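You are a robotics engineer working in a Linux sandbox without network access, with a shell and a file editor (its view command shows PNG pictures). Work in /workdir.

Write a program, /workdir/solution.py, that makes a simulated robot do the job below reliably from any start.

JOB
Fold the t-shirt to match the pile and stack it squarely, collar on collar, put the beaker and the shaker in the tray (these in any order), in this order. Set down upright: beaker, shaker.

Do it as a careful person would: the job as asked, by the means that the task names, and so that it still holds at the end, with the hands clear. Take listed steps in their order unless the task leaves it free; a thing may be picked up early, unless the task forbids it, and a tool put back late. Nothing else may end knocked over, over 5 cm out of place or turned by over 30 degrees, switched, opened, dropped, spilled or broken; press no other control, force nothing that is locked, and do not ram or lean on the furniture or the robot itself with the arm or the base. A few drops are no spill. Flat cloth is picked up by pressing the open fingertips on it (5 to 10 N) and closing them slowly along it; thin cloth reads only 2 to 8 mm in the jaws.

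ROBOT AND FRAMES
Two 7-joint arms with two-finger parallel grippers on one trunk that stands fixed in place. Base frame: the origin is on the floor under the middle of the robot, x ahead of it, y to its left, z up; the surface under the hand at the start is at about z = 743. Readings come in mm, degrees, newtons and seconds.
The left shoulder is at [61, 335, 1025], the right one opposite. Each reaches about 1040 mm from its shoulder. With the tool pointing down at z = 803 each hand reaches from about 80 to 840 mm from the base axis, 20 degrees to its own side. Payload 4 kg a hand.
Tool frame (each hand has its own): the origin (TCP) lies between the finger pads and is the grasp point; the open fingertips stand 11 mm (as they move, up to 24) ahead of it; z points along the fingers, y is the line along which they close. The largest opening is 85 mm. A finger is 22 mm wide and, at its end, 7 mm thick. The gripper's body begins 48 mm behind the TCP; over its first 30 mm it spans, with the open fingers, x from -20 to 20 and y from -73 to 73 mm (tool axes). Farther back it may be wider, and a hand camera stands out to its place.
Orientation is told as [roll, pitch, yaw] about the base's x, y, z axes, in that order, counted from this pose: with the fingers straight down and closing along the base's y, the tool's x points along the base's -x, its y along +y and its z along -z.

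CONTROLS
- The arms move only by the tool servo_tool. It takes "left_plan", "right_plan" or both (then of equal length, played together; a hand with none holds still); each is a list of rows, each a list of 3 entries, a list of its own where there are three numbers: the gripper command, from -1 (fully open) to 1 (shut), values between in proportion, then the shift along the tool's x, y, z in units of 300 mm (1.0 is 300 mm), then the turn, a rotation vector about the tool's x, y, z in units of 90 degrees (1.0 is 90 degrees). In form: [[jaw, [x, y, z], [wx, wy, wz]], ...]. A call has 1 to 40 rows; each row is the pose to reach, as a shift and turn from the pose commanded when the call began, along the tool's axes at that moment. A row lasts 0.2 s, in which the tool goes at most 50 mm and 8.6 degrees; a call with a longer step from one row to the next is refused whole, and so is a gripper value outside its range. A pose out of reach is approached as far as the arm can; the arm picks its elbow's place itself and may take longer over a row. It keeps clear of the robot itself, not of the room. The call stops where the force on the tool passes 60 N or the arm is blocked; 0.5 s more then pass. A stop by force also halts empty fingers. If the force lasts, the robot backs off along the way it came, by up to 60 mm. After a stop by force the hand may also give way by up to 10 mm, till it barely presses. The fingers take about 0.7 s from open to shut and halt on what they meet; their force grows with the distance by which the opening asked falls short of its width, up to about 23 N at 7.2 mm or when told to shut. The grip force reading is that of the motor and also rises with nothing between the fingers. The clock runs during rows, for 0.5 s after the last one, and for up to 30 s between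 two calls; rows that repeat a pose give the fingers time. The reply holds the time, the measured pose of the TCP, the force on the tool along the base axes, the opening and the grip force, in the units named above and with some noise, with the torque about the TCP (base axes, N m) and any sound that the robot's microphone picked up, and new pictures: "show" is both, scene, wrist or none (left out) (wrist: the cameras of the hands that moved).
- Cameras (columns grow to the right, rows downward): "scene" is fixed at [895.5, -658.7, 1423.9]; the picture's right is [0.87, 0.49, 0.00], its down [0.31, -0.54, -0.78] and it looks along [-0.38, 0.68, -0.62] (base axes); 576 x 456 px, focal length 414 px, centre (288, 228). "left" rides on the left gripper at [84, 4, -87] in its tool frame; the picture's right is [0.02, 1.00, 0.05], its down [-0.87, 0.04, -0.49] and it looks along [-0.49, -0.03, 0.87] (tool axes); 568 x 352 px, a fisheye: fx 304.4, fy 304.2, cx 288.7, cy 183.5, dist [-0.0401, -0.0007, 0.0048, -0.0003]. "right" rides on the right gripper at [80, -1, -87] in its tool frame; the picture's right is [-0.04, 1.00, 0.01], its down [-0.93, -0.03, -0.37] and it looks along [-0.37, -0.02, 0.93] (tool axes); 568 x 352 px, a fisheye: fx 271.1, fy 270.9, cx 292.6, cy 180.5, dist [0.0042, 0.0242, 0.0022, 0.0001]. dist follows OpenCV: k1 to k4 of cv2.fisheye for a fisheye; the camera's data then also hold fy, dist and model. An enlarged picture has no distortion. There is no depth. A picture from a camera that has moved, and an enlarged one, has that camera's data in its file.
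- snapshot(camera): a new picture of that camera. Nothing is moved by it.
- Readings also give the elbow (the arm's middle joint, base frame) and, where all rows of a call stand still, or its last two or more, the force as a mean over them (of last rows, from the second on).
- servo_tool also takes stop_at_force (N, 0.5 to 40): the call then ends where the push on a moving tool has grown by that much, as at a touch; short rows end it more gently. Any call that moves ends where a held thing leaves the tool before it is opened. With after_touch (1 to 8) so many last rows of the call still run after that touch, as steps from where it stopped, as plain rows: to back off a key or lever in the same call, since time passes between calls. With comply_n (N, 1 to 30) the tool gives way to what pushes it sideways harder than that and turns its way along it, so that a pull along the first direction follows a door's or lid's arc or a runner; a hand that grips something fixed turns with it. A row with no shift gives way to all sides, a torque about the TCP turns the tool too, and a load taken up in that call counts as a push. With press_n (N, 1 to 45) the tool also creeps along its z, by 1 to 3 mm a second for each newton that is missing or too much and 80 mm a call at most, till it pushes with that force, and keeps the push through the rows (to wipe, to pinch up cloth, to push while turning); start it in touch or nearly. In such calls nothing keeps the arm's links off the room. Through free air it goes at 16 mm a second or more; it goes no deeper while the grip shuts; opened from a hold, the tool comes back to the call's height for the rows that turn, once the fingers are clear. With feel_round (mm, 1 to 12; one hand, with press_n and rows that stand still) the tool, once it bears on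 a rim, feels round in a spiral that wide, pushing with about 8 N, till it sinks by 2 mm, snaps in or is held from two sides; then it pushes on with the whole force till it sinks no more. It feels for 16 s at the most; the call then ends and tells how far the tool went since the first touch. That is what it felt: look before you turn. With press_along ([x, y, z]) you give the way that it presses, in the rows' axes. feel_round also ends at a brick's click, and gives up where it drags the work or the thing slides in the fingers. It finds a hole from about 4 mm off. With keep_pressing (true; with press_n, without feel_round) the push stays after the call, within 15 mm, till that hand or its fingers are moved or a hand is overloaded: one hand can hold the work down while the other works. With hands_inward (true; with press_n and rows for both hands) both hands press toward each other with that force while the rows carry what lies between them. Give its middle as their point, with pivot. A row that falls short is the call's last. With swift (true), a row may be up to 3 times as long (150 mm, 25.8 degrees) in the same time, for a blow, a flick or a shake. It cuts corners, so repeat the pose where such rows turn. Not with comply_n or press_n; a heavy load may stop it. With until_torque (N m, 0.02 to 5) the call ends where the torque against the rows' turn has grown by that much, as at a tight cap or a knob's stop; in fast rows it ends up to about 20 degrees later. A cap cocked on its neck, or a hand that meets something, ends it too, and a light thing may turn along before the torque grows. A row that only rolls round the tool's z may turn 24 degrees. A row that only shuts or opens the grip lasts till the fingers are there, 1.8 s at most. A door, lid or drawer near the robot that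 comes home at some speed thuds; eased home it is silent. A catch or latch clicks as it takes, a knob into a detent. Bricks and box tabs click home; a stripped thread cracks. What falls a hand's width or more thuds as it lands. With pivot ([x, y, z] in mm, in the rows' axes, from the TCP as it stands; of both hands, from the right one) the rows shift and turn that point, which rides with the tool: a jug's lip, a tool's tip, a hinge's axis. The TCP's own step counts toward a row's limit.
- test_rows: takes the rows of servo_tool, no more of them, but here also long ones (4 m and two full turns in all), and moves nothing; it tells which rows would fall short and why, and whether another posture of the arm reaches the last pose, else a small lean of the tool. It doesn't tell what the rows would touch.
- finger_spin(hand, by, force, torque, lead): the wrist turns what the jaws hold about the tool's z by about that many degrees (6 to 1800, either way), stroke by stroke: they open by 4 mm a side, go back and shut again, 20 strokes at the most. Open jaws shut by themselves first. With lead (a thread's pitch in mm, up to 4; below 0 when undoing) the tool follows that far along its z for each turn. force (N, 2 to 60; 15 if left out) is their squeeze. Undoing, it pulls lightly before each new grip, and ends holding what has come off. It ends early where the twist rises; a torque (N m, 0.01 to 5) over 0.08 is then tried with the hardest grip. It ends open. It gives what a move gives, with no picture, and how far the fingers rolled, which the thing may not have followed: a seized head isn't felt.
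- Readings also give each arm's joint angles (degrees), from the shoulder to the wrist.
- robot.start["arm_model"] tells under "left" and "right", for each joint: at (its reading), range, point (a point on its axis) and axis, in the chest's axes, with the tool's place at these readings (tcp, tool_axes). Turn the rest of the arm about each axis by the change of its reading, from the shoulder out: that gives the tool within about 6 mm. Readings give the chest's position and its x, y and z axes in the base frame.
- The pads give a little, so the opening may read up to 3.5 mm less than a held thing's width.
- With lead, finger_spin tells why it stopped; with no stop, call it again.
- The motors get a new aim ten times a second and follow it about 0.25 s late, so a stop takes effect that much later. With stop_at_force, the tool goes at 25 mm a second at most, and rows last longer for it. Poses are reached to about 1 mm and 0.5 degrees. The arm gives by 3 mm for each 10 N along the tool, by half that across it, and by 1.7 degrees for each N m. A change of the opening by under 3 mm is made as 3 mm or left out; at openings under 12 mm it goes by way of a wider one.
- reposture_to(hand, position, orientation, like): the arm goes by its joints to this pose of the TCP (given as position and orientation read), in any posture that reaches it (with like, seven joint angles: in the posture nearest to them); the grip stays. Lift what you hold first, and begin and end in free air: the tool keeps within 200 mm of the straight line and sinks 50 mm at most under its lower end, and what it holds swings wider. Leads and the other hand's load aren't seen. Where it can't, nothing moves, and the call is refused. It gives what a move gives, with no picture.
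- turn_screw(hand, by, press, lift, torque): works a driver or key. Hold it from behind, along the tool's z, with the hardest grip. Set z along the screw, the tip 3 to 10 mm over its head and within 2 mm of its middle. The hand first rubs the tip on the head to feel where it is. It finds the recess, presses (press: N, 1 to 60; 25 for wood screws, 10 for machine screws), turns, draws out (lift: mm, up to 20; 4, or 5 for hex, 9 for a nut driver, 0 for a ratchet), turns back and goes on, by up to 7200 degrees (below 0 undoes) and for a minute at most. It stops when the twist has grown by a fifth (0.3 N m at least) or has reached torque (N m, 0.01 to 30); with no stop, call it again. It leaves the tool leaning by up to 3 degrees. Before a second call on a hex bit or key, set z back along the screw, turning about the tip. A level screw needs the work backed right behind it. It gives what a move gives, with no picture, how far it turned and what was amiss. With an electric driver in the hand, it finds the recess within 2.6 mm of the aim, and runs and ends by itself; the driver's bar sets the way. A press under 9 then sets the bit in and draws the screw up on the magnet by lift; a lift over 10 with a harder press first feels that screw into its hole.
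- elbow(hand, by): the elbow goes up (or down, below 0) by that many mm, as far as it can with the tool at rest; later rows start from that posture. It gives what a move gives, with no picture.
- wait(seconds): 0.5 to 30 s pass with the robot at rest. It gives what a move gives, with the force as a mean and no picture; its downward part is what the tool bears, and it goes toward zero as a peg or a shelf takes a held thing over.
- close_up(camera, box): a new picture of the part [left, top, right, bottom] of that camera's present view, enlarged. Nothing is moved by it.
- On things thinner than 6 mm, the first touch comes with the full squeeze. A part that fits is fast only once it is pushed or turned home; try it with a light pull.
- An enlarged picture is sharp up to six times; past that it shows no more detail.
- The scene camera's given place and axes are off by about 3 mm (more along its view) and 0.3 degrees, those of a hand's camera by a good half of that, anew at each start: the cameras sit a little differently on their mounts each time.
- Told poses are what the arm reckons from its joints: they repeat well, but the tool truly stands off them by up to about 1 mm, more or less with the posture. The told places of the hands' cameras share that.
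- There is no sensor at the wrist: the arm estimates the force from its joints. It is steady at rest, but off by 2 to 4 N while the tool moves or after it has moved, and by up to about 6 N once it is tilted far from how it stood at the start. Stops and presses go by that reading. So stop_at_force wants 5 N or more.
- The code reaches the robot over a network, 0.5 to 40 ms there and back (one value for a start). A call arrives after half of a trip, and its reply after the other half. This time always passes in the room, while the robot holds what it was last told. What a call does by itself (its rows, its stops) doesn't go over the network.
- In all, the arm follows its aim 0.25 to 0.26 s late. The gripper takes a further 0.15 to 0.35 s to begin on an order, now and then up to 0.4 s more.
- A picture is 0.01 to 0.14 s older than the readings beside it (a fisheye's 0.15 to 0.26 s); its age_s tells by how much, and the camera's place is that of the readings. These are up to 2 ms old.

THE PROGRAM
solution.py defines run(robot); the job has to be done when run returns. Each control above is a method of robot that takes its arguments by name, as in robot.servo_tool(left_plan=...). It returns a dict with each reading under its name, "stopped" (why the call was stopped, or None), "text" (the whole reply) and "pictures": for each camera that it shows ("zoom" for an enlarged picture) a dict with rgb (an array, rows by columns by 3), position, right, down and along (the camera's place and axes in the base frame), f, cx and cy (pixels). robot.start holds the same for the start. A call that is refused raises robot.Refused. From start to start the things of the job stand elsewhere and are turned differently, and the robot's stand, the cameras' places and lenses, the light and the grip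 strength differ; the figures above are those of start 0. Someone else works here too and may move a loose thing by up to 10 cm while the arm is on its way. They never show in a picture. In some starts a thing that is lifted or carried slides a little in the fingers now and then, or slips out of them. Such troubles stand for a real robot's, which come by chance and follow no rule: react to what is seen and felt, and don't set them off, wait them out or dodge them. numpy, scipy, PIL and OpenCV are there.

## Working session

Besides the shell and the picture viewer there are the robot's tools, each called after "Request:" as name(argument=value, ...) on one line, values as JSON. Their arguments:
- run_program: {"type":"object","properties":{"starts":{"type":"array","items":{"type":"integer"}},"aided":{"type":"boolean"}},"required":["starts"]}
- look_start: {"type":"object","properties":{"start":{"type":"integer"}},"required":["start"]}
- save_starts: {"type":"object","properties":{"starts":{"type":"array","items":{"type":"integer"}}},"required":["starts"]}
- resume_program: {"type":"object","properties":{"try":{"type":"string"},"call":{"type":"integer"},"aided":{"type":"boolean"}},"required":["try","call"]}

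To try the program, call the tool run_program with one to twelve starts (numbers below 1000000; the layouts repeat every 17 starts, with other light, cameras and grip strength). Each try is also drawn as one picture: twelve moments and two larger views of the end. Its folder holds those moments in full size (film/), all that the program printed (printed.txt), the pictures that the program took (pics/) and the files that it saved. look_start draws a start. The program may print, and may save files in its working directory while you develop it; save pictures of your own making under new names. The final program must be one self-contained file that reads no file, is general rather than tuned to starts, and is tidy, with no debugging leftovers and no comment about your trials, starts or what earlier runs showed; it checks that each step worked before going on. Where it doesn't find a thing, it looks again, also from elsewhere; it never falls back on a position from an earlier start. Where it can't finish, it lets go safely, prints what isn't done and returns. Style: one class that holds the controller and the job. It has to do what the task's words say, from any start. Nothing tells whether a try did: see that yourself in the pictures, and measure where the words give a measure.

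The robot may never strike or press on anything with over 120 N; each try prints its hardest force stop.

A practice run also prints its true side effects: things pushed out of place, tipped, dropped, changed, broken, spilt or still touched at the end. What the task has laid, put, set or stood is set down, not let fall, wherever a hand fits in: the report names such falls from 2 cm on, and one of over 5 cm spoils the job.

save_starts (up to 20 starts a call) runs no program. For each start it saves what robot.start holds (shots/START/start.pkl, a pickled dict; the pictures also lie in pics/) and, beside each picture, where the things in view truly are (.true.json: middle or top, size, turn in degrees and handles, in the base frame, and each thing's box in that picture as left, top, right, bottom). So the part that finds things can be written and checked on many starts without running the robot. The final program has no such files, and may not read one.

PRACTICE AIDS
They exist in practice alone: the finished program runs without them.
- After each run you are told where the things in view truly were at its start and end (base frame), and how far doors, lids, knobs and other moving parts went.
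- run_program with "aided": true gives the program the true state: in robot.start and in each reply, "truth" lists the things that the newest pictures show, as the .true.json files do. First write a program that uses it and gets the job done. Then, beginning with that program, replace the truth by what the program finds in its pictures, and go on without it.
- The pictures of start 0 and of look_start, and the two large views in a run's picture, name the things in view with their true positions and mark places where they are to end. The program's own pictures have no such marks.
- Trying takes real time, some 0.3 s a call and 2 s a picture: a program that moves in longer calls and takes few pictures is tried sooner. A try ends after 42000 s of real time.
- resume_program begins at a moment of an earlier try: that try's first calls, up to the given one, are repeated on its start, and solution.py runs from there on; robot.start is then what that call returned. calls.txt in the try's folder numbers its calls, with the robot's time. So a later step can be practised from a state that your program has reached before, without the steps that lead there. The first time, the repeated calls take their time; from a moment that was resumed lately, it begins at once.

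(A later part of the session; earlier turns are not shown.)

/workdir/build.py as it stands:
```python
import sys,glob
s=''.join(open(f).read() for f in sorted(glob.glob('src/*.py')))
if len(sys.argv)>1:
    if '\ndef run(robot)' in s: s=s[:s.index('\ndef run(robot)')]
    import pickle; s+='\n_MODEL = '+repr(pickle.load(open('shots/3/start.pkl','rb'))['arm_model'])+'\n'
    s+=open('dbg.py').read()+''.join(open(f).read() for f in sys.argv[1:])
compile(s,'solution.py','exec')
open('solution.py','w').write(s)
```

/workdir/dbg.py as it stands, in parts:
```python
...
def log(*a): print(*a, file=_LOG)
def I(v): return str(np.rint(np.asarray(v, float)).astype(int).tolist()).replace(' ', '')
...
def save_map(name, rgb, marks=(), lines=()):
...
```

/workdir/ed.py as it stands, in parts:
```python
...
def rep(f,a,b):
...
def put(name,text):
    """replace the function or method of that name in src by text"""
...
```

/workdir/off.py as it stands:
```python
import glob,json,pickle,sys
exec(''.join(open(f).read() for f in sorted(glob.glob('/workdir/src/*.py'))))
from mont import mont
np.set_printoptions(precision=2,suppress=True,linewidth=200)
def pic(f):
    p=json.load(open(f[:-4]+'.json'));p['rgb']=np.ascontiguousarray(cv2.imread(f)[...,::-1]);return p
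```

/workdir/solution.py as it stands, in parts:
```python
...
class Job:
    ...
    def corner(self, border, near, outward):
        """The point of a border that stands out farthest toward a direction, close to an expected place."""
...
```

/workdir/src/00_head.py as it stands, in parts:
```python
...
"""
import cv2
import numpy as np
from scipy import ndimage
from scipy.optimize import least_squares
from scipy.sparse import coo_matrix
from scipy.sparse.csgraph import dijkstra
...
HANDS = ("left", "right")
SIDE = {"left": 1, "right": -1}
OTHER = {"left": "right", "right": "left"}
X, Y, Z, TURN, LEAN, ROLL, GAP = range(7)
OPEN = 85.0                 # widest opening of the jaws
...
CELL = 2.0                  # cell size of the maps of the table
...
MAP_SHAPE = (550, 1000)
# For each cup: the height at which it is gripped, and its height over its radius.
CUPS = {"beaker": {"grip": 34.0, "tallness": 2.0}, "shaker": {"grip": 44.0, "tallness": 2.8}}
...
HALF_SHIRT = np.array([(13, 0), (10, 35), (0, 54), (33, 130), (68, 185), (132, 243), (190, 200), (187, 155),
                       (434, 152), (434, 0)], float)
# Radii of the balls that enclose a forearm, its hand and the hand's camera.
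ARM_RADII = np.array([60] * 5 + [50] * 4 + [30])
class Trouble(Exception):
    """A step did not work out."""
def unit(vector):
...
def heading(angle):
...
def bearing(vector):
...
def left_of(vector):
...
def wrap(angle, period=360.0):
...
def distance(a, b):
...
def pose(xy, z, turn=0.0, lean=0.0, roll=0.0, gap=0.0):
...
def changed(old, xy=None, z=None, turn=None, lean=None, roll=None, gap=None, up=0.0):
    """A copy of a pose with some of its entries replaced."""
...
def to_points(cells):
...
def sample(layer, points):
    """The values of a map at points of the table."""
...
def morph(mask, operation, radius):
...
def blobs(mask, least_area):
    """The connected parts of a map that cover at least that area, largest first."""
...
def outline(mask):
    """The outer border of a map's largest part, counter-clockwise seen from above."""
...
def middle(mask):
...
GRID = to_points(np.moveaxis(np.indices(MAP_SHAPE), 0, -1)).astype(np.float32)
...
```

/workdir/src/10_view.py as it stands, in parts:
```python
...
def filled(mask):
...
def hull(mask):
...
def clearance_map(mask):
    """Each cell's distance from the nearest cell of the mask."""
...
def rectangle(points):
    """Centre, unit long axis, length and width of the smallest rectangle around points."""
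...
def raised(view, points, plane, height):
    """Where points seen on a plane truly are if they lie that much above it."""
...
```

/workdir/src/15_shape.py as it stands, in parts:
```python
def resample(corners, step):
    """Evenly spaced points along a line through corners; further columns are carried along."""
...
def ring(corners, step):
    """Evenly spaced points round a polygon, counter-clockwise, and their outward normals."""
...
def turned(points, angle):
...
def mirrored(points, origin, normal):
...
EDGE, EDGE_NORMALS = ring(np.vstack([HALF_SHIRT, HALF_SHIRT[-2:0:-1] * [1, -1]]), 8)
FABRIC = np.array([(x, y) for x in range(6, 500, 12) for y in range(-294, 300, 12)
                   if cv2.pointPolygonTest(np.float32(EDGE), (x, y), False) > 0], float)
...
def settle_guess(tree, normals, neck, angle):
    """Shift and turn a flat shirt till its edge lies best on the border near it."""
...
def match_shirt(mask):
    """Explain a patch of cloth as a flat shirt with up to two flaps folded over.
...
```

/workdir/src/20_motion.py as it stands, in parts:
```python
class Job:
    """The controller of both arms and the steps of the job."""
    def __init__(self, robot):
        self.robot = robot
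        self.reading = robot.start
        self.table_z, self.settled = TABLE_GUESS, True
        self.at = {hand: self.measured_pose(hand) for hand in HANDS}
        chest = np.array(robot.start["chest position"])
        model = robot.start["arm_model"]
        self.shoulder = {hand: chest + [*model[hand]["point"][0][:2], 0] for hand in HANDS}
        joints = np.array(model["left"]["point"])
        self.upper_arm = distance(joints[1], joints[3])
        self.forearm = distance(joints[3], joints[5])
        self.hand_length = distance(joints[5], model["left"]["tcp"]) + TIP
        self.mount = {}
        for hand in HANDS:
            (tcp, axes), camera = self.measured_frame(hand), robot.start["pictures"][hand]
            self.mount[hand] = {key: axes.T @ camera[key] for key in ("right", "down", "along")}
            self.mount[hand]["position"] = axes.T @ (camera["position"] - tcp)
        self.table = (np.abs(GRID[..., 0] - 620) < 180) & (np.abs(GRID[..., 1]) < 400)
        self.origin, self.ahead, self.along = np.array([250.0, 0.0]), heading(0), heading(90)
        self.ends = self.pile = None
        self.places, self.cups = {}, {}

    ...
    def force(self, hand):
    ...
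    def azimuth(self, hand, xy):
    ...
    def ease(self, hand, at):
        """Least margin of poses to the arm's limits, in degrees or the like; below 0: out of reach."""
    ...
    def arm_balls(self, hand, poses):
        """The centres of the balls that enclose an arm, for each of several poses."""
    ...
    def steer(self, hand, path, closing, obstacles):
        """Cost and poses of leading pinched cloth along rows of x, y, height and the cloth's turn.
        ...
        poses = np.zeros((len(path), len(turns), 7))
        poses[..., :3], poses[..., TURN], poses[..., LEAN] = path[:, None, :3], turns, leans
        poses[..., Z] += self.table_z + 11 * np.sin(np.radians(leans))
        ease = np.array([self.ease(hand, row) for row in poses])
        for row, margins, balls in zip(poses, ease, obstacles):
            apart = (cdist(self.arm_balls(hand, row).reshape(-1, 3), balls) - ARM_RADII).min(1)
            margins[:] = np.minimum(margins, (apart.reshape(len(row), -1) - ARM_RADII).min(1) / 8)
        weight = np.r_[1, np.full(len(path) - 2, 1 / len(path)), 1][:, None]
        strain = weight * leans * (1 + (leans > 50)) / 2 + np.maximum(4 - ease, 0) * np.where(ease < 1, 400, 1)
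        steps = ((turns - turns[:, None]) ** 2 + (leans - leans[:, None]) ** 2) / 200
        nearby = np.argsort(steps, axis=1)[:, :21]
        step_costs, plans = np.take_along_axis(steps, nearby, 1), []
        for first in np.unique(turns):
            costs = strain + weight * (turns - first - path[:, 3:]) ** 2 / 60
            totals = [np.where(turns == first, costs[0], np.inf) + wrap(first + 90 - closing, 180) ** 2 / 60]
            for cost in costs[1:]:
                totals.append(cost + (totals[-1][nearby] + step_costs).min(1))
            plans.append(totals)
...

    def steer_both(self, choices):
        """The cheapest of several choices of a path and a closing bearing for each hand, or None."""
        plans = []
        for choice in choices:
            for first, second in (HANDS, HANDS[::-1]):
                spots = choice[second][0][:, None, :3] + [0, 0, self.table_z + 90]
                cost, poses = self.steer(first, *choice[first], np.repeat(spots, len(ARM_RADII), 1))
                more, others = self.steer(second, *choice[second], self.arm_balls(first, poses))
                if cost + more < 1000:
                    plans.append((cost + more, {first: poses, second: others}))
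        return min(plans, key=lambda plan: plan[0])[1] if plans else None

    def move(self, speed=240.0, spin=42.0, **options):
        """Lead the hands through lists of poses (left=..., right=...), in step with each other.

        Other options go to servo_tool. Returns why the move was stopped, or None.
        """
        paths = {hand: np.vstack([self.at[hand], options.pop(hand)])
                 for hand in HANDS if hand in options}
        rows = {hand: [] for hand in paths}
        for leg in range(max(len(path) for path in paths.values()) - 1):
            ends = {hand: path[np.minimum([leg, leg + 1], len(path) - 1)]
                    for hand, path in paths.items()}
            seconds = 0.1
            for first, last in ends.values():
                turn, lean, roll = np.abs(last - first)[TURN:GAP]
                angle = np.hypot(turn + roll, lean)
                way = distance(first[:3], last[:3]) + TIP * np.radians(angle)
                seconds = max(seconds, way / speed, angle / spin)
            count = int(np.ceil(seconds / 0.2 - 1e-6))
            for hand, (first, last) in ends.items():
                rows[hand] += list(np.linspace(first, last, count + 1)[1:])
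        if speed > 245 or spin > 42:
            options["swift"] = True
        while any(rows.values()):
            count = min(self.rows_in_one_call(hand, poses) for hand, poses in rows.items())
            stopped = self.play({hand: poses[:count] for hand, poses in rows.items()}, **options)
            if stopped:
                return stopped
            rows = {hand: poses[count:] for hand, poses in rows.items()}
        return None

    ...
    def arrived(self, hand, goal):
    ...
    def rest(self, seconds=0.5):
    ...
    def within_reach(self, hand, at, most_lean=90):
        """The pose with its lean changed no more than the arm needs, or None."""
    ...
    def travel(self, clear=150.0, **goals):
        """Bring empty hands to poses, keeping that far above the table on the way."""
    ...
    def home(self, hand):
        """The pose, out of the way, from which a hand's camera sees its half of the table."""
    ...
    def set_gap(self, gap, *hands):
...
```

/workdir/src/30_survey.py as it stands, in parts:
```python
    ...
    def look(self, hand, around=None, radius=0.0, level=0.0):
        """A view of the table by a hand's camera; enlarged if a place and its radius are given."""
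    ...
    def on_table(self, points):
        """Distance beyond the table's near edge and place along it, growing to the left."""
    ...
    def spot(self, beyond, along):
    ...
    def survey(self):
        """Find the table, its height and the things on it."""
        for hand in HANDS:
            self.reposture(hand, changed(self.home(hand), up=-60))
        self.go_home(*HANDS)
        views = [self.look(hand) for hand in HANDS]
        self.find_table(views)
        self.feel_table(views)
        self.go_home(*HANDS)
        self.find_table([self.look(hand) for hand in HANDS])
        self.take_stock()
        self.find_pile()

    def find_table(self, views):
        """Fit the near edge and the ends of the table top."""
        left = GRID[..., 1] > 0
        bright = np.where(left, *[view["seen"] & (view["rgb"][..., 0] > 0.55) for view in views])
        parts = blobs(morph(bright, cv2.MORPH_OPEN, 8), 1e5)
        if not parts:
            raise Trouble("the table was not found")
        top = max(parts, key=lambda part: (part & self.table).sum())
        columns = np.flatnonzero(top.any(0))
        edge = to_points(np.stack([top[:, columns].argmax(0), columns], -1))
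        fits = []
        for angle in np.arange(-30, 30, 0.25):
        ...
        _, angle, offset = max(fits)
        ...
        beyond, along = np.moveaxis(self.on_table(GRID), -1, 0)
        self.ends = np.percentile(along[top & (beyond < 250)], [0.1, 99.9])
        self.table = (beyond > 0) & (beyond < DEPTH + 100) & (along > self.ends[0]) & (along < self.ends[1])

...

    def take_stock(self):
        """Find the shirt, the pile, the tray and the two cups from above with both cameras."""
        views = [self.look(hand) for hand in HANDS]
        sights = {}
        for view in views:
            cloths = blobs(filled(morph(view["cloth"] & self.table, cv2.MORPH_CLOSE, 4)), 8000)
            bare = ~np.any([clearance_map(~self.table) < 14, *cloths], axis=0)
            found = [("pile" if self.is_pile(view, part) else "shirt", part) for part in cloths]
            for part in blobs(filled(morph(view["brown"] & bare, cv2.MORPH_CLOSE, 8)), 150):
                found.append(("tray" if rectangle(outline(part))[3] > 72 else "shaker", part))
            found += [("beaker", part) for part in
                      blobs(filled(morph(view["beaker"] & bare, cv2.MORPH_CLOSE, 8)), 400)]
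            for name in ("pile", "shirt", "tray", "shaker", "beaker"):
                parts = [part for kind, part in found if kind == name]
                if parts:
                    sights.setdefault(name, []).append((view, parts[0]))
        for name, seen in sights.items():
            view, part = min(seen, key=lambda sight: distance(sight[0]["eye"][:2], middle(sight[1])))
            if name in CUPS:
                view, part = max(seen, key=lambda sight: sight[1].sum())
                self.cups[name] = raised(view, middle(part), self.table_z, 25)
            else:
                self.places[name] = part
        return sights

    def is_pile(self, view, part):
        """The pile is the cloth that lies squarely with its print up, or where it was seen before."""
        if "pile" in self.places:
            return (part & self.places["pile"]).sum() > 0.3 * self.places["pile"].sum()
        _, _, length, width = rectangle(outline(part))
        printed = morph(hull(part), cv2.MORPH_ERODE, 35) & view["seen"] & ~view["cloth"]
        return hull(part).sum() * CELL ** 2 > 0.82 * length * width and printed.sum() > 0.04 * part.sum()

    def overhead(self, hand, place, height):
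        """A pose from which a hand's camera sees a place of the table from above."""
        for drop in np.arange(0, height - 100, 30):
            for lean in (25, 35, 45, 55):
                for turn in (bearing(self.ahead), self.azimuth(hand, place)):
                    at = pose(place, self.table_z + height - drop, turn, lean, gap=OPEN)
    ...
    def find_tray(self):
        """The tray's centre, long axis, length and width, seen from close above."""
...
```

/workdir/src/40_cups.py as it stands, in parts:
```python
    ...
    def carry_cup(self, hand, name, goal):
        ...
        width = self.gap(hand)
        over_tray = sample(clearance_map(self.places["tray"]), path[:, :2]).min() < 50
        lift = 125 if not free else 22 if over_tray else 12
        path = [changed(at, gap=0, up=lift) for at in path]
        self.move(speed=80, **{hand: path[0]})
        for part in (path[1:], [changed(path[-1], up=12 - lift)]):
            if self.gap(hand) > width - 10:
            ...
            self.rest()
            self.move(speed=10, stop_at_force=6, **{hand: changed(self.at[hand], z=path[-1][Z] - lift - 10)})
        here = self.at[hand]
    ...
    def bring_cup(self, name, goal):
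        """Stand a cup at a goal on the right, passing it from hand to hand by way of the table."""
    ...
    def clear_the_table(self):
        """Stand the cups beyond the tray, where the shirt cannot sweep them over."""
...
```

View /workdir/v/a.png

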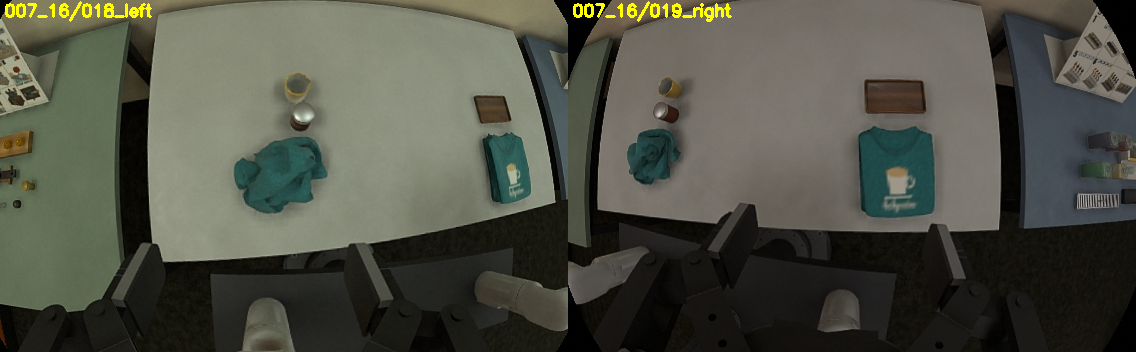

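```bash
cd /workdir && python - <<'E'
from ed import *
rep('00','from scipy.optimize import least_squares\n','')
rep('00','# For each cup:','''PINCH = 26.0                # opening with which an edge of the cloth is pinched
BITE = 10.0                 # how far inside the cloth's edge the middle of such a pinch lies
# For each cup:''')
rep('20','''        self.ends = self.pile = None
''','''        self.ends = self.pile = self.pile_height = None
        self.chance = np.random.default_rng(0)
''')
rep('20','''            if stopped:
                return stopped
            rows =''','''            if stopped or not all(self.arrived(hand, poses[count - 1]) for hand, poses in rows.items()):
                return stopped
            rows =''')
put('steer_both','''
    def steer_hands(self, choices):
        """The poses for the cheapest of several choices of a path and a closing bearing per hand, or None."""
        plans = []
        for choice in choices:
            for order in permutations(choice):
                other, count = OTHER[order[0]], len(choice[order[0]][0])
                spots = choice[other][0][:, :3] + [0, 0, self.table_z + 90] if other in choice else np.zeros((count, 3))
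                obstacles, total, poses = np.repeat(spots[:, None], len(ARM_RADII), 1), 0, {}
                for hand in order:
                    cost, poses[hand] = self.steer(hand, *choice[hand], obstacles)
                    obstacles, total = self.arm_balls(hand, poses[hand]), total + cost
                if total < 1000:
                    plans.append((total, poses))
        return min(plans, key=lambda plan: plan[0])[1] if plans else None
''')
rep('00','import cv2\n','from itertools import permutations\n\nimport cv2\n')
rep('30','''        self.ends = np.percentile(along[top & (beyond < 250)], [0.1, 99.9])
''','''        self.ends = np.percentile(along[blobs(top & (beyond < 560), 0)[0]], [0.1, 99.9])
''')
rep('30','''        self.take_stock()
        self.find_pile()
''','''        self.take_stock()
        self.pile_height = self.feel(middle(self.places["pile"]), 75) - self.table_z
        self.find_pile()
''')
put('feel_table','''
    def feel(self, place, height):
        """Lower the right fingertips from a height onto a place; returns where they touch."""
        above = self.within_reach("right", pose(place, self.table_z + height, self.azimuth("right", place)))
        self.travel(right=above)
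        self.rest()
        if not self.move(right=changed(above, up=-65), speed=12, stop_at_force=7):
            raise Trouble("no surface was felt")
        return self.at["right"][Z]

    def feel_table(self, views):
        """Touch a bare place of the table to learn its height."""
        room = clearance_map(~(self.table & views[0]["pale"] & views[1]["pale"]))
        room[np.linalg.norm(GRID - self.shoulder["right"][:2], axis=-1) > 690] = 0
        self.table_z = self.feel(to_points(np.unravel_index(room.argmax(), MAP_SHAPE)), 30)
''')
put('take_stock','''
    def take_stock(self):
        """Find the shirt, the pile, the tray and the two cups from above, from several places if need be."""
        sights = {}
        for shift in (0, 150 * self.ahead - 120 * self.along, 150 * self.ahead + 120 * self.along):
            self.go_home(*HANDS, shift=shift)
            for hand in HANDS:
                view = self.look(hand)
                for name, part in self.things_in(view).items():
                    sights.setdefault(name, []).append((view, part))
            missing = {"pile", "tray", *CUPS} - set(sights)
            if not missing:
                break
        else:
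            raise Trouble("not found: " + ", ".join(sorted(missing)))
        self.places = {}
        for name, seen in sights.items():
            if name in CUPS:
                view, part = max(seen, key=lambda sight: sight[1].sum())
                self.cups[name] = raised(view, middle(part), self.table_z, 25)
            else:
                self.places[name] = min(seen, key=lambda sight: distance(sight[0]["eye"][:2], middle(sight[1])))[1]

    def things_in(self, view):
        """The largest patch of each kind of thing in a view."""
        cloth = filled(morph(view["cloth"] & self.table, cv2.MORPH_CLOSE, 4))
        bare = ~cloth & (clearance_map(~self.table) > 14)
        if self.pile and cloth[self.pile["mask"]].mean() > 0.9:
            shade = sample(self.pile["mask"], raised(view, GRID, self.table_z, 1.7 * self.pile_height))
            apart = cloth & (clearance_map(hull(shade | self.pile["mask"])) > 12)
            found = [("pile", self.pile["mask"])] + [("shirt", part) for part in blobs(apart, 8000)]
        else:
            found = [("pile" if self.is_pile(view, part) else "shirt", part) for part in blobs(cloth, 8000)]
        for part in blobs(filled(morph(view["brown"] & bare, cv2.MORPH_CLOSE, 8)), 150):
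            found.append(("tray" if rectangle(outline(part))[3] > 72 else "shaker", part))
        found += [("beaker", part) for part in blobs(filled(morph(view["beaker"] & bare, cv2.MORPH_CLOSE, 8)), 400)]
        return dict(found[::-1])
''')
put('is_pile','''
    def is_pile(self, view, part):
        """The pile is the cloth that lies squarely with its print up, near where it was seen before."""
        if self.pile and distance(middle(part), self.pile["centre"]) > 170:
            return False
        _, _, length, width = rectangle(outline(part))
        printed = morph(hull(part), cv2.MORPH_ERODE, 35) & view["seen"] & ~view["cloth"]
        return hull(part).sum() * CELL ** 2 > 0.82 * length * width and printed.sum() > 0.04 * part.sum()
''')
put('find_pile','''
    def see_folded(self, place, level, hand="right"):
        """The rectangle of folded shirts near a place, seen from straight above; its axis points to the collar."""
        for _ in range(2):
            self.travel(**{hand: self.overhead(hand, place, 300)})
            view = self.look(hand, place, 230, level)
            parts = blobs(filled(morph(view["cloth"], cv2.MORPH_OPEN, 4)), 15000)
            if not parts:
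                raise Trouble("the folded shirts were not found")
            part = min(parts, key=lambda part: distance(middle(part), place))
            place, before = middle(part), place
            if distance(place, before) < 40:
                break
        centre, axis, length, width = rectangle(outline(part))
        printed = morph(hull(part), cv2.MORPH_ERODE, 26) & ~view["cloth"]
        if printed.any() and (middle(printed) - centre) @ axis > 0:
            axis = -axis
        return {"centre": centre, "axis": axis, "length": length, "width": width, "mask": part,
                "printed": printed, "view": view}

    def find_pile(self):
        self.pile = self.see_folded(middle(self.places["pile"]), 0.4 * self.pile_height)
        self.places["pile"] = self.pile["mask"]
''')
put('go_home','''
    def go_home(self, *hands, shift=0):
        goals = {hand: changed(self.home(hand), self.home(hand)[:2] + shift) for hand in hands}
        self.travel(**{hand: self.within_reach(hand, goal) for hand, goal in goals.items()})
        for hand in hands:
            joints = self.reading[hand + "_joint angles"]
            if abs(joints[2]) > 50 or abs(joints[4]) > 90:
                self.reposture(hand, self.at[hand])
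''')
rep('40','''        over_tray = sample(clearance_map(self.places["tray"]), path[:, :2]).min() < 50
        lift = 125 if not free else 22 if over_tray else 12
        path = [changed(at, gap=0, up=lift) for at in path]
        self.move(speed=80, **{hand: path[0]})
        for part in (path[1:], [changed(path[-1], up=12 - lift)]):''','''        floor, from_tray = path[-1][Z], sample(clearance_map(self.places["tray"]), path[:, :2])
        lifts = np.interp(from_tray, [70, 110], [36, 14] if free else [125, 125])
        path = [changed(at, gap=0, up=lift) for at, lift in zip(path, lifts)]
        self.move(speed=80, **{hand: path[0]})
        for part in (path[1:], [changed(path[-1], z=min(path[-1][Z], floor + 36))]):''')
rep('40','z=path[-1][Z] - lift - 10','z=floor - 10')
put('report','''
    def fill_tray(self):
        """Stand the beaker and the shaker side by side in the tray."""
        for name in CUPS:
            centre, axis, length, _ = self.find_tray()
            other = self.cups["shaker" if name == "beaker" else "beaker"]
            ends = [centre + side * (length / 4 - 3) * axis for side in (1, -1)]
            self.bring_cup(name, max(ends, key=lambda end: distance(end, other)))
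''')
E
cat > src/50_cloth.py <<'E'
    # ------------------------------------------------------------------ handling cloth

    def see_shirt(self, around, radius=350.0, hands=HANDS):
        """The shirt's patch on the table, from above."""
        for _ in range(3):
            self.travel(**{hand: self.overhead(hand, around + 150 * SIDE[hand] * self.along - 60 * self.ahead, 400)
                           for hand in hands})
            views = [self.look(hand, around, radius, level=3) for hand in hands]
            seen = np.any([view["seen"] for view in views], axis=0)
            cloth = seen & np.all([view["cloth"] | ~view["seen"] for view in views], axis=0)
            cloth &= ~morph(self.pile["mask"], cv2.MORPH_DILATE, 12) & (self.on_table(GRID)[..., 1] < self.ends[1])
            parts = blobs(filled(morph(morph(cloth, cv2.MORPH_OPEN, 2), cv2.MORPH_CLOSE, 4)), 12000)
            if parts:
                self.places["shirt"], around = parts[0], middle(parts[0])
                if len(hands) == 1 or seen[morph(parts[0], cv2.MORPH_DILATE, 6)].all():
                    break
            radius += 100
        if not parts:
            raise Trouble("the shirt was not found")
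        return {"mask": parts[0], "outline": outline(parts[0]), "printed": parts[0] & ~cloth, "views": views}

    def lane(self):
        """Where the free part of the table begins and ends, along the table."""
        return self.on_table(GRID[self.places["pile"] | self.places["tray"]])[:, 1].max() + 20, self.ends[1]

    def pinch(self, gap, **poses):
        """Press the open fingertips on the cloth and close them; tells whether every hand got hold."""
        for hand in sorted(poses, key=lambda hand: -poses[hand][X]):
            self.reposture(hand, self.above(hand, poses[hand], 170))
        self.travel(60, **{hand: changed(at, gap=gap, up=60) for hand, at in poses.items()})
        self.move(speed=110, **{hand: changed(at, gap=gap, up=8) for hand, at in poses.items()})
        self.play({hand: [changed(self.at[hand], gap=gap * share) for share in (1, 1, 1, 1, 0.5, 0)]
                   for hand in poses}, press_n=8)
        return self.holds(*poses)

    def holds(self, *hands):
        return all(self.at[hand][GAP] == 0 and self.gap(hand) > 0.5 for hand in hands)

    def let_go(self, **strokes):
        """Open the fingers and stroke off over the edge that they held, which lays it flat."""
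        self.set_gap(45, *strokes)
        ends = {hand: self.above(hand, changed(self.at[hand], self.at[hand][:2] + stroke, up=2), 0)
                for hand, stroke in strokes.items()}
        self.move(speed=150, **{hand: [at, self.above(hand, changed(at, up=55), 0)] for hand, at in ends.items()})

    def follow(self, poses):
        """Lead the hands that hold the cloth through their poses; bring it back if it slips or catches."""
        done, last = 0, min(len(path) for path in poses.values()) - 1
        for skip in range(1, 4):
            stopped = self.move(740, 125, **{hand: path[min(done + skip, last):] for hand, path in poses.items()})
            misses = sum(np.linalg.norm(path[:, :3] - self.at[hand][:3], axis=1) for hand, path in poses.items())
            if misses[-1] < 25:
                return
            done += misses[done:].argmin()
            if stopped or not self.holds(*poses):
                break
        self.move(740, 125, **{hand: [changed(at, up=10) for at in path[done::-1]] for hand, path in poses.items()})
        self.let_go(**dict.fromkeys(poses, 0))
        raise Trouble("the cloth slipped or caught")

    def carry_cloth(self, poses, stroke, gap=PINCH):
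        """Pinch the cloth at the first poses, lead it through the others and let it go."""
        if poses is None:
            raise Trouble("the hands cannot make that move with the cloth")
        if not self.pinch(gap, **{hand: path[0] for hand, path in poses.items()}):
            self.let_go(**dict.fromkeys(poses, 0))
            raise Trouble("the fingers missed the cloth")
        self.follow(poses)
        self.let_go(**{hand: stroke * unit((path[-1] - path[-3])[:2]) for hand, path in poses.items()})

    def swings(self, grips, stations, level=0.0):
        """Choices for carrying two pinched places through stations of middle, height, bearing and width."""
        line = bearing(grips[0] - grips[1]), distance(*grips)
        stations = [(np.mean(grips, axis=0), level + up, *line) for up in (0, 30)] + stations
        keys, choices = np.array([[*place, *rest] for place, *rest in stations]), []
        for order in permutations(HANDS):
            angles = wrap(keys[:, 3] - 90 * SIDE[order[0]])
            if np.abs(angles).max() < 120:
                rows = resample(np.c_[keys[:, :3], angles, keys[:, 4]], 40)
                arm = heading(rows[:, 3] + 90).T * rows[:, 4:] / 2
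                choices.append({hand: (np.c_[rows[:, :2] + SIDE[hand] * arm, rows[:, 2], rows[:, 3] - angles[0]],
                                       line[0] + 90) for hand in HANDS})
        return choices

E
cat > src/55_spread.py <<'E'
    # ------------------------------------------------------------------ spreading the shirt

    def spread(self):
        """Work the shirt till it lies flat on its front, with its collar toward the robot."""
        around = middle(self.places["shirt"])
        for _ in range(10):
            shirt = self.see_shirt(around)
            match = match_shirt(shirt["mask"])
            if self.lies_ready(shirt, match):
                return shirt, match
            around = self.lay_flat(shirt, match)
            if around is None:
                around = self.draw_out(shirt, match)
        raise Trouble("the shirt would not lie flat")

    def lies_ready(self, shirt, match):
        neck, angle = match["neck"], match["angle"]
        body = neck + turned(FABRIC[np.abs(FABRIC[:, 1]) < HEM[1]], angle)
        border = turned(shirt["outline"] - neck, -angle)
        return (np.mean(sample(clearance_map(shirt["mask"]), body) > 12) < 0.025
                and cKDTree(FABRIC).query(border)[0].max() < 45
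                and min(border[:, 1].max(), -border[:, 1].min()) > HEM[1] + 28
                and shirt["printed"].sum() * CELL ** 2 < 600
                and abs(wrap(angle - bearing(self.ahead))) < 20
                and 10 < self.on_table(shirt["outline"])[:, 0].min() < 100)

    def free_point(self, match, wish, slack):
        """The index of the point of EDGE near a wished one that lies free on the table, or None."""
        free = np.all([np.roll(match["free"], shift) for shift in (-1, 0, 1)], axis=0)
        free &= (sample(clearance_map(~self.table), match["nearest"]) > 8) & (match["score"] > 0.3)
        offs = np.where(free, np.linalg.norm(EDGE - wish, axis=1), np.inf)
        return int(offs.argmin()) if offs.min() < slack else None

    def lay_flat(self, shirt, match):
        """Lift the shirt by its shoulders, or else its hem, and lay it out; returns where, or None.

        If the arms cannot bring it onto its front at once, it is laid crosswise for a second go.
        """
        chest = np.linalg.norm(FABRIC - CHEST, axis=1) < 40
        face_up = sample(shirt["printed"], match["fabric"][chest]).mean() > 0.12
        for wish, slack in ((self.SHOULDER, 70), (HEM - (0, 18), 35)):
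            keys = [self.free_point(match, wish * (1, side), slack) for side in (1, -1)]
            if None in keys:
                continue
            down = (-1) ** (match["folds"][keys[0]] + face_up)
            for turn, mirror in ((0, down), (90, down), (90, -down), (0, -down), (180, down), (180, -down)):
                poses, around = self.plan_lay(match, keys, bearing(self.ahead) + turn, mirror)
                if poses:
                    self.carry_cloth(poses, stroke=self.STROKE)
                    return around
        return None

    def plan_lay(self, match, keys, angle, mirror):
        """Poses that lift the shirt by two points of its edge and lay it with its hem toward a bearing."""
        grips = match["nearest"][keys] - BITE * match["normals"][keys]
        flat = turned(np.vstack([EDGE[keys] - BITE * EDGE_NORMALS[keys], EDGE]) * [1, mirror], angle)
        beyond, along = self.on_table(flat).T
        flat += (45 - beyond.min()) * self.ahead + max(self.lane()[0] + 20 - along.min(), -along.mean()) * self.along
        end, line = flat[:2].mean(0), flat[0] - flat[1]
        trail = unit(left_of(line)) * np.sign((flat.mean(0) - end) @ left_of(line))
        length, width = ((flat - end) @ trail).max(), np.linalg.norm(line) - 5
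        start = end + (length + 50) * trail
        stations = [((match["fabric"].mean(0) + start) / 2, 0.75 * length, bearing(grips[0] - grips[1]), width),
                    (start, length + 35, bearing(line), width), (end, 9, bearing(line), width)]
        return self.steer_hands(self.swings(grips, stations)), flat.mean(0)

    def choose_tip(self, shirt, match):
        """A corner of the shirt that lies free, or else a tip that stands far out of its outline."""
        corners = [self.free_point(match, wish * (1, side), 25) for wish in (CUFF, HEM) for side in (1, -1)]
        corners = [corner for corner in corners if corner is not None]
        if corners:
            return match["nearest"][corners[0]]
        border = shirt["outline"]
        bulk = sample(cv2.GaussianBlur(np.float32(shirt["mask"]), (0, 0), 30 / CELL), border)
        merit = np.linalg.norm(border - middle(shirt["mask"]) + self.chance.normal(0, 15, 2), axis=1) - 600 * bulk
        return border[np.argmax(merit - 1000 * (sample(clearance_map(~self.table), border) < 12))]

    def bite_at(self, shirt, tip):
        """Where to pinch a tip of the outline, and the bearing along which to close."""
        inward = unit(middle(shirt["mask"] & (np.linalg.norm(GRID - tip, axis=-1) < 35)) - tip)
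        return tip + 1.4 * BITE * inward, bearing(inward)

    def draw_out(self, shirt, match):
        """Hang the shirt from one place and trail it along the table, which brings out its farthest corner."""
        first, last = self.lane()
        end = min(last - 70, max(first + 40, -230) + 720)
        start, end = self.spot(200, max(first + 40, end - 720)), self.spot(200, end)
        grip, closing = self.bite_at(shirt, self.choose_tip(shirt, match))
        heaped = self.TOP and shirt["mask"].sum() * CELL ** 2 < 36000
        if heaped:
            grip, closing = middle(shirt["mask"]), bearing(self.along)
        turn = wrap(bearing(self.along) - closing, 180)
        path = resample([(*grip, 0, 0), (*grip, 60, 0), (*(middle(shirt["mask"]) + start) / 2, 450, turn),
                         (*start, 530, turn), (*end, 20, turn)], 45)
        self.go_home("right")
        poses = self.steer_hands([{"left": (path[int(heaped):], closing)}])
        if poses is None:
            raise Trouble("the left hand does not reach the shirt")
        if not (self.grab_heap(poses["left"][0]) if heaped else self.pinch(PINCH + 4, left=poses["left"][0])):
            self.let_go(left=0)
            return grip
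        self.follow(poses)
        return self.open_out(end)

    def grab_heap(self, at):
        """Close the left hand on the top folds of a heap."""
        self.travel(left=changed(at, gap=60, up=80))
        for height in (self.TOP, 40, 15):
            self.move(speed=110, left=[changed(self.at["left"], gap=60), changed(at, z=self.table_z + height, gap=60)])
            self.set_gap(0, "left")
            if self.holds("left"):
                break
        return self.holds("left")

    def open_out(self, held):
        """Take the trailing corner with the right hand too, stretch the shirt and lay it out; returns where."""
        shirt = self.see_shirt(held - 280 * self.along, hands=["right"])
        tail = shirt["outline"][np.linalg.norm(shirt["outline"] - held, axis=1).argmax()]
        grip, closing = self.bite_at(shirt, tail)
        poses = self.steer_hands([{"right": (np.array([(*grip, up, 0) for up in (0, 30, 60)]), closing)}])
        if distance(grip, held) < 280 or not poses or not self.pinch(PINCH + 4, right=poses["right"][0]):
            self.let_go(left=50 * self.along, right=0)
            return middle(shirt["mask"])
        centre, width = max(self.lane()[0] + 330, 0), distance(grip, held) - 25

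        def pair(beyond, height):
            return {hand: self.within_reach(hand, pose(self.spot(beyond, centre + SIDE[hand] * width / 2),
                                                       self.table_z + height, bearing(self.ahead), height / 12))
                    for hand in HANDS}

        self.move(spin=70, **{hand: [changed(self.at[hand], up=45), at] for hand, at in pair(300, 420).items()})
        slack_pull = self.force("right") - self.force("left")
        for _ in range(6):
            width += 20
            self.move(**pair(300, 420))
            pull = (self.force("right") - self.force("left") - slack_pull)[:2] @ self.along / 2
            if pull > 2.5 or width > distance(HEM, CUFF * (1, -1)) - 25 or not self.holds(*HANDS):
                break
        width -= 10
        stations = [pair(520, 400), pair(310, 205), pair(100, 9)]
        self.move(spin=70, **{hand: [station[hand] for station in stations] for hand in HANDS})
        if not self.arrived("left", stations[-1]["left"]):
            self.move(**stations[-1])
        self.let_go(**{hand: 45 * SIDE[hand] * self.along for hand in HANDS})
        return self.spot(230, centre)

E
cat > src/60_fold.py <<'E'
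    # ------------------------------------------------------------------ folding and stacking

    def fold_sides(self, shirt, match):
        """Turn both sleeves and sides onto the back, till the shirt is as wide as the pile."""
        neck, angle, half = match["neck"], match["angle"], self.pile["width"] / 2
        for _ in range(6):
            border = turned(shirt["outline"] - neck, -angle)
            side = max((1, -1), key=lambda side: np.sum(side * border[:, 1] > half + 25))
            border = border * [1, side]
            sleeve = border[(border[:, 0] > SHOULDER[0] + 20) & (border[:, 0] < CUFF[0] + 15)]
            skirt = border[border[:, 0] > 0.75 * HEM[0]]
            skirt = skirt[np.abs(skirt[:, 0] - skirt[skirt.sum(1).argmax(), 0] + 20) < 4]
            tips = [part[part[:, 1].argmax()] for part in (sleeve, skirt)]
            grips = [tip - (0, bite) for tip, bite in zip(tips, (1.6 * BITE, BITE)) if tip[1] > half + 25]
            if not grips:
                return shirt, angle
            try:
                self.fold_over([neck + turned(grip * (1, side), angle) for grip in grips],
                               neck + turned((0, side * (half + 11)), angle), heading(angle + 90))
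            except Trouble as trouble:
                self.report(trouble)
            shirt = self.see_shirt(middle(shirt["mask"]), 320)
            border, normals = ring(shirt["outline"], 6)
            neck, angle = settle_guess(cKDTree(border), normals, neck, angle)
            if sample(shirt["mask"], neck + turned(FABRIC[np.abs(FABRIC[:, 1]) < half - 15], angle)).mean() < 0.92:
                break
        raise Trouble("the shirt's sides did not fold straight")

    def fold_over(self, grips, crease, across):
        """Pinch one or two places and lead them in an arc over a crease."""
        arc, paths = np.linspace(0, np.pi, 13), []
        for grip in grips:
            arm = (grip - crease) @ across
            heights = 0.85 * abs(arm) * np.abs(np.sin(arc)) ** 1.5 + 14 * arc / np.pi
            paths.append(np.c_[grip + np.outer(arm * (np.cos(arc) - 1), across), heights, 0 * arc])
        self.carry_cloth(self.steer_hands([{hand: (path, bearing(across)) for hand, path in zip(order, paths)}
                                           for order in permutations(HANDS)]), stroke=45)

    def end_grips(self, mask, axis, bite):
        """Two places to pinch side by side, that far inside the end of a folded shirt that an axis points from."""
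        border = turned(outline(mask) - middle(mask), -bearing(axis))
        ends = [(border[np.abs(border[:, 1] - side) < 8, 0], side) for side in (SPAN / 2, -SPAN / 2)]
        if not all((rim < 0).any() for rim, _ in ends):
            raise Trouble("the folded shirt is too narrow")
        return middle(mask) + turned([(rim[rim < 0].mean() + bite, side) for rim, side in ends], bearing(axis))

    def fold_across(self, shirt, angle):
        """Bring the collar end over onto the hem, so that the print lies on top."""
        centre, axis, length, width = rectangle(shirt["outline"])
        if abs(width - self.pile["width"]) > 22 or length < 0.9 * HEM[0]:
            raise Trouble("the folded sides do not match the pile")
        axis *= np.sign(axis @ heading(angle))
        grips = self.end_grips(shirt["mask"], axis, 1.4 * BITE)
        crease = centre + (self.pile["length"] + 10 - length / 2) * axis
        arm = (crease - grips.mean(0)) @ axis
        line = bearing(mirrored(grips[0] - grips[1], 0, axis)), distance(*grips)
        stations = [(grips.mean(0) + way * arm * axis, height, *line)
                    for way, height in ((0.5, 0.7 * arm), (1, 0.92 * arm), (1.5, 0.7 * arm), (2, 20))]
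        self.carry_cloth(self.steer_hands(self.swings(grips, stations)), stroke=55, gap=PINCH + 8)
        return crease + arm / 2 * axis

    def stack(self, folded, level=0.0):
        """Carry the folded shirt by its fold and lay it on the pile."""
        pile, axis, length = self.pile, folded["axis"], folded["length"]
        grips = self.end_grips(folded["mask"], axis, 24)
        goals = pile["centre"] + turned(grips - folded["centre"], bearing(pile["axis"]) - bearing(axis))
        end, top, line = goals.mean(0), self.pile_height + length, (bearing(goals[0] - goals[1]), distance(*goals))
        stations = [(folded["centre"] + length / 4 * axis, top, bearing(grips[0] - grips[1]), line[1]),
                    (end + (length + 20) * pile["axis"], top + 10, *line), (end, self.pile_height + 10, *line)]
        self.carry_cloth(self.steer_hands(self.swings(grips, stations, level)), stroke=0, gap=40)

    def fold_and_stack(self):
        place = self.fold_across(*self.fold_sides(*self.spread()))
        self.go_home("left")
        self.find_pile()
        folded = self.see_folded(place, 10)
        self.stack(folded)
        self.go_home("left")
        self.see_folded(self.pile["centre"], self.pile_height + 10)
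        del self.places["shirt"]

    # ------------------------------------------------------------------ the job

    def report(self, trouble):
        print(f"Trying again: {trouble}.")

    def persist(self, step, tries):
        """Do a step; when it goes wrong, let go, look at everything afresh and try it again."""
        for left in reversed(range(tries)):
            try:
                return step()
            except (Trouble, self.robot.Refused) as trouble:
                if not left:
                    raise
                self.report(trouble)
                self.set_gap(OPEN, *HANDS)
                self.take_stock()
E
python - <<'E'
from ed import *
rep('00','# Radii of the','''SHOULDER, CUFF, HEM, CHEST = np.array([45.0, 150.0]), HALF_SHIRT[5], HALF_SHIRT[8], np.array([135.0, 0.0])
SPAN = 146.0                # how far apart the hands hold the folded shirt
# Radii of the''')
E
cat > base.py <<'E'
class Base(Job):
    def report(s,t): log('TROUBLE',t)
    def measure_cup(s,view,name):
        c=Job.measure_cup(s,view,name); t=s.robot.truth.get(name)
        if t: log('CUP',name,c and (I(c[0]-t['centre'][:2]),I(2*c[1]-t['size'][0])),t['tilt'])
        return c
    def cup_is_there(s,*a):
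        r=Job.cup_is_there(s,*a); log('THERE',r); return r
    def keep(s,rgb,mask,printed,lines=()):
        t=s.robot.truth.get('teal t-shirt'); m=t['own_corners']+[t['neck']] if t else []
        save_map(f'map{s.robot.n:03}',rgb*1.15,m,lines)
        np.savez_compressed(f'see{s.robot.n:03}.npz',mask=mask,printed=printed,truth=m,frame=[s.origin,s.ahead,s.lane()],z=s.table_z)
    def see_shirt(s,*a,**k):
        r=Job.see_shirt(s,*a,**k); v=r['views']
        use=v[0]['seen']&(((GRID-middle(r['mask']))@s.along>0)|~v[-1]['seen'])
        s.keep(np.where(use[...,None],v[0]['rgb'],v[-1]['rgb']),r['mask'],r['printed'])
        log('SEE',s.robot.n,'area',r['mask'].sum()*4,'rect',I(rectangle(r['outline'])[2:]))
        return r
    def see_folded(s,place,level,*a,**k):
        r=Job.see_folded(s,place,level,*a,**k)
        if _sys._getframe(1).f_code.co_name!='find_pile': s.keep(r['view']['rgb'],r['mask'],r['printed'],[outline(s.pile['mask'])])
        log('FOLDED',s.robot.n,I(r['centre']),round(bearing(r['axis']),1),I([r['length'],r['width']]),round(r['mask'].sum()*4/r['length']/r['width'],3))
        return r
def _trace(name):
    def wrapped(s,*a,**k):
        log('DO',name,s.robot.n,*[round(x['score'],2) for x in a if isinstance(x,dict) and 'score' in x],*([a[1],round(a[2]),a[3]] if name=='plan_lay' else []))
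        return getattr(Job,name)(s,*a,**k)
    setattr(Base,name,wrapped)
for _n in ('plan_lay','draw_out','fold_sides','fold_over','fold_across','stack','fill_tray'): _trace(_n)
E
cat > e5.py <<'E'
class Dev(Base):
    def main(s):
        s.survey()
        T=s.robot.truth;p=T['folded teal t-shirt']
        log('TABLE',s.origin,round(bearing(s.ahead),1),s.ends,'pile',s.pile['centre']-p['centre'][:2],I([bearing(s.pile['axis'])-p['yaw']-90,s.pile['length'],s.pile['width'],s.pile_height]))
        k=int(np.argmin([distance(p['centre'][:2],q) for q in [(482,-285),(545,-305),(424,-380),(438,-470),(348,-492),(569,-484),(418,-400),(477,-355),(412,-407),(572,-479),(535,-189),(533,-265)]]))
        s.TOP=[0,55,80][k%3]; s.SHOULDER,s.STROKE=[(np.array([45,150.]),60),(np.array([62,176.]),80)][k//3%2]
        log('VARIANT',s.TOP,s.SHOULDER)
        s.clear_the_table()
        s.persist(s.fold_and_stack,2)
        s.fill_tray(); s.go_home(*HANDS)
    def see_shirt(s,*a,**k):
        r=Base.see_shirt(s,*a,**k)
        if _time.time()-_T0>4200: raise Exception('time')
        return r
E
python build.py base.py e5.py
cat > t6.py <<'E'
# dry run of the cloth steps against a fake robot that is always where it is told
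from off import *
class R:
    Refused=Exception
r=R(); r.start=pickle.load(open('shots/3/start.pkl','rb'))
class J(Job):
    TOP=0; SHOULDER=SHOULDER; STROKE=60
    def play(s,rows,**o):
        for h,p in rows.items():
            q=np.vstack([s.at[h],p]); assert np.linalg.norm(np.diff(q[:,:3],axis=0),axis=1).max()<(150 if o.get('swift') else 50)
            e=s.ease(h,np.array(p)).min()
            if e<-3: print('  ease',h,round(e,1),sys._getframe(2).f_code.co_name)
            s.at[h]=p[-1].copy()
    def reposture(s,h,g): s.at[h]=changed(g,gap=s.at[h][GAP])
    def gap(s,h): return 3
    def see_shirt(s,*a,**k):
        f=seq.pop(0); print(f); m=np.load(f'runs/{f[:3]}_start3/see{f[4:]}.npz')['mask']; s.places['shirt']=m
        return dict(mask=m,outline=outline(m),printed=m&(f=='007:151'))
    def find_pile(s): pass
    def see_folded(s,p,l):
        m=(np.abs(GRID-p)<[112,95]).all(-1); return dict(centre=p,axis=heading(0),length=224,width=190,mask=m)
for top in (0,55):
    j=J(r); j.TOP=top; j.origin=np.array([310.,0]); j.ends=[-784,576]; j.table=(GRID[...,0]>310)
    m=(np.abs(GRID-[438,-470])<[112,95]).all(-1); j.places=dict(pile=m,tray=m,shirt=m); j.pile=dict(centre=np.array([438.,-470]),axis=heading(0),length=226,width=188,mask=m); j.pile_height=41
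    seq='007:072 007:099 007:151 013:040 013:051 013:062'.split(); j.fold_and_stack()
E
python t6.py 2>&1 | tail -30
```

```text
007:072
007:099
007:151
013:040
013:051
013:062
007:072
007:099
007:151
013:040
013:051
013:062
```

```bash
cd /workdir && python - <<'E'
from ed import *
rep('20','''        strain = weight * leans * (1 + (leans > 50)) / 2 + np.maximum(4 - ease, 0) * np.where(ease < 1, 400, 1)
''','''        strain = weight * (leans * (1 + (leans > 50)) / 2 + np.abs(turns - turns.mean()) / 30)
        strain += np.maximum(4 - ease, 0) * np.where(ease < 1, 400, 1)
''')
E
python build.py base.py e5.py; python t6.py | tail -1
```

```text
013:062
```

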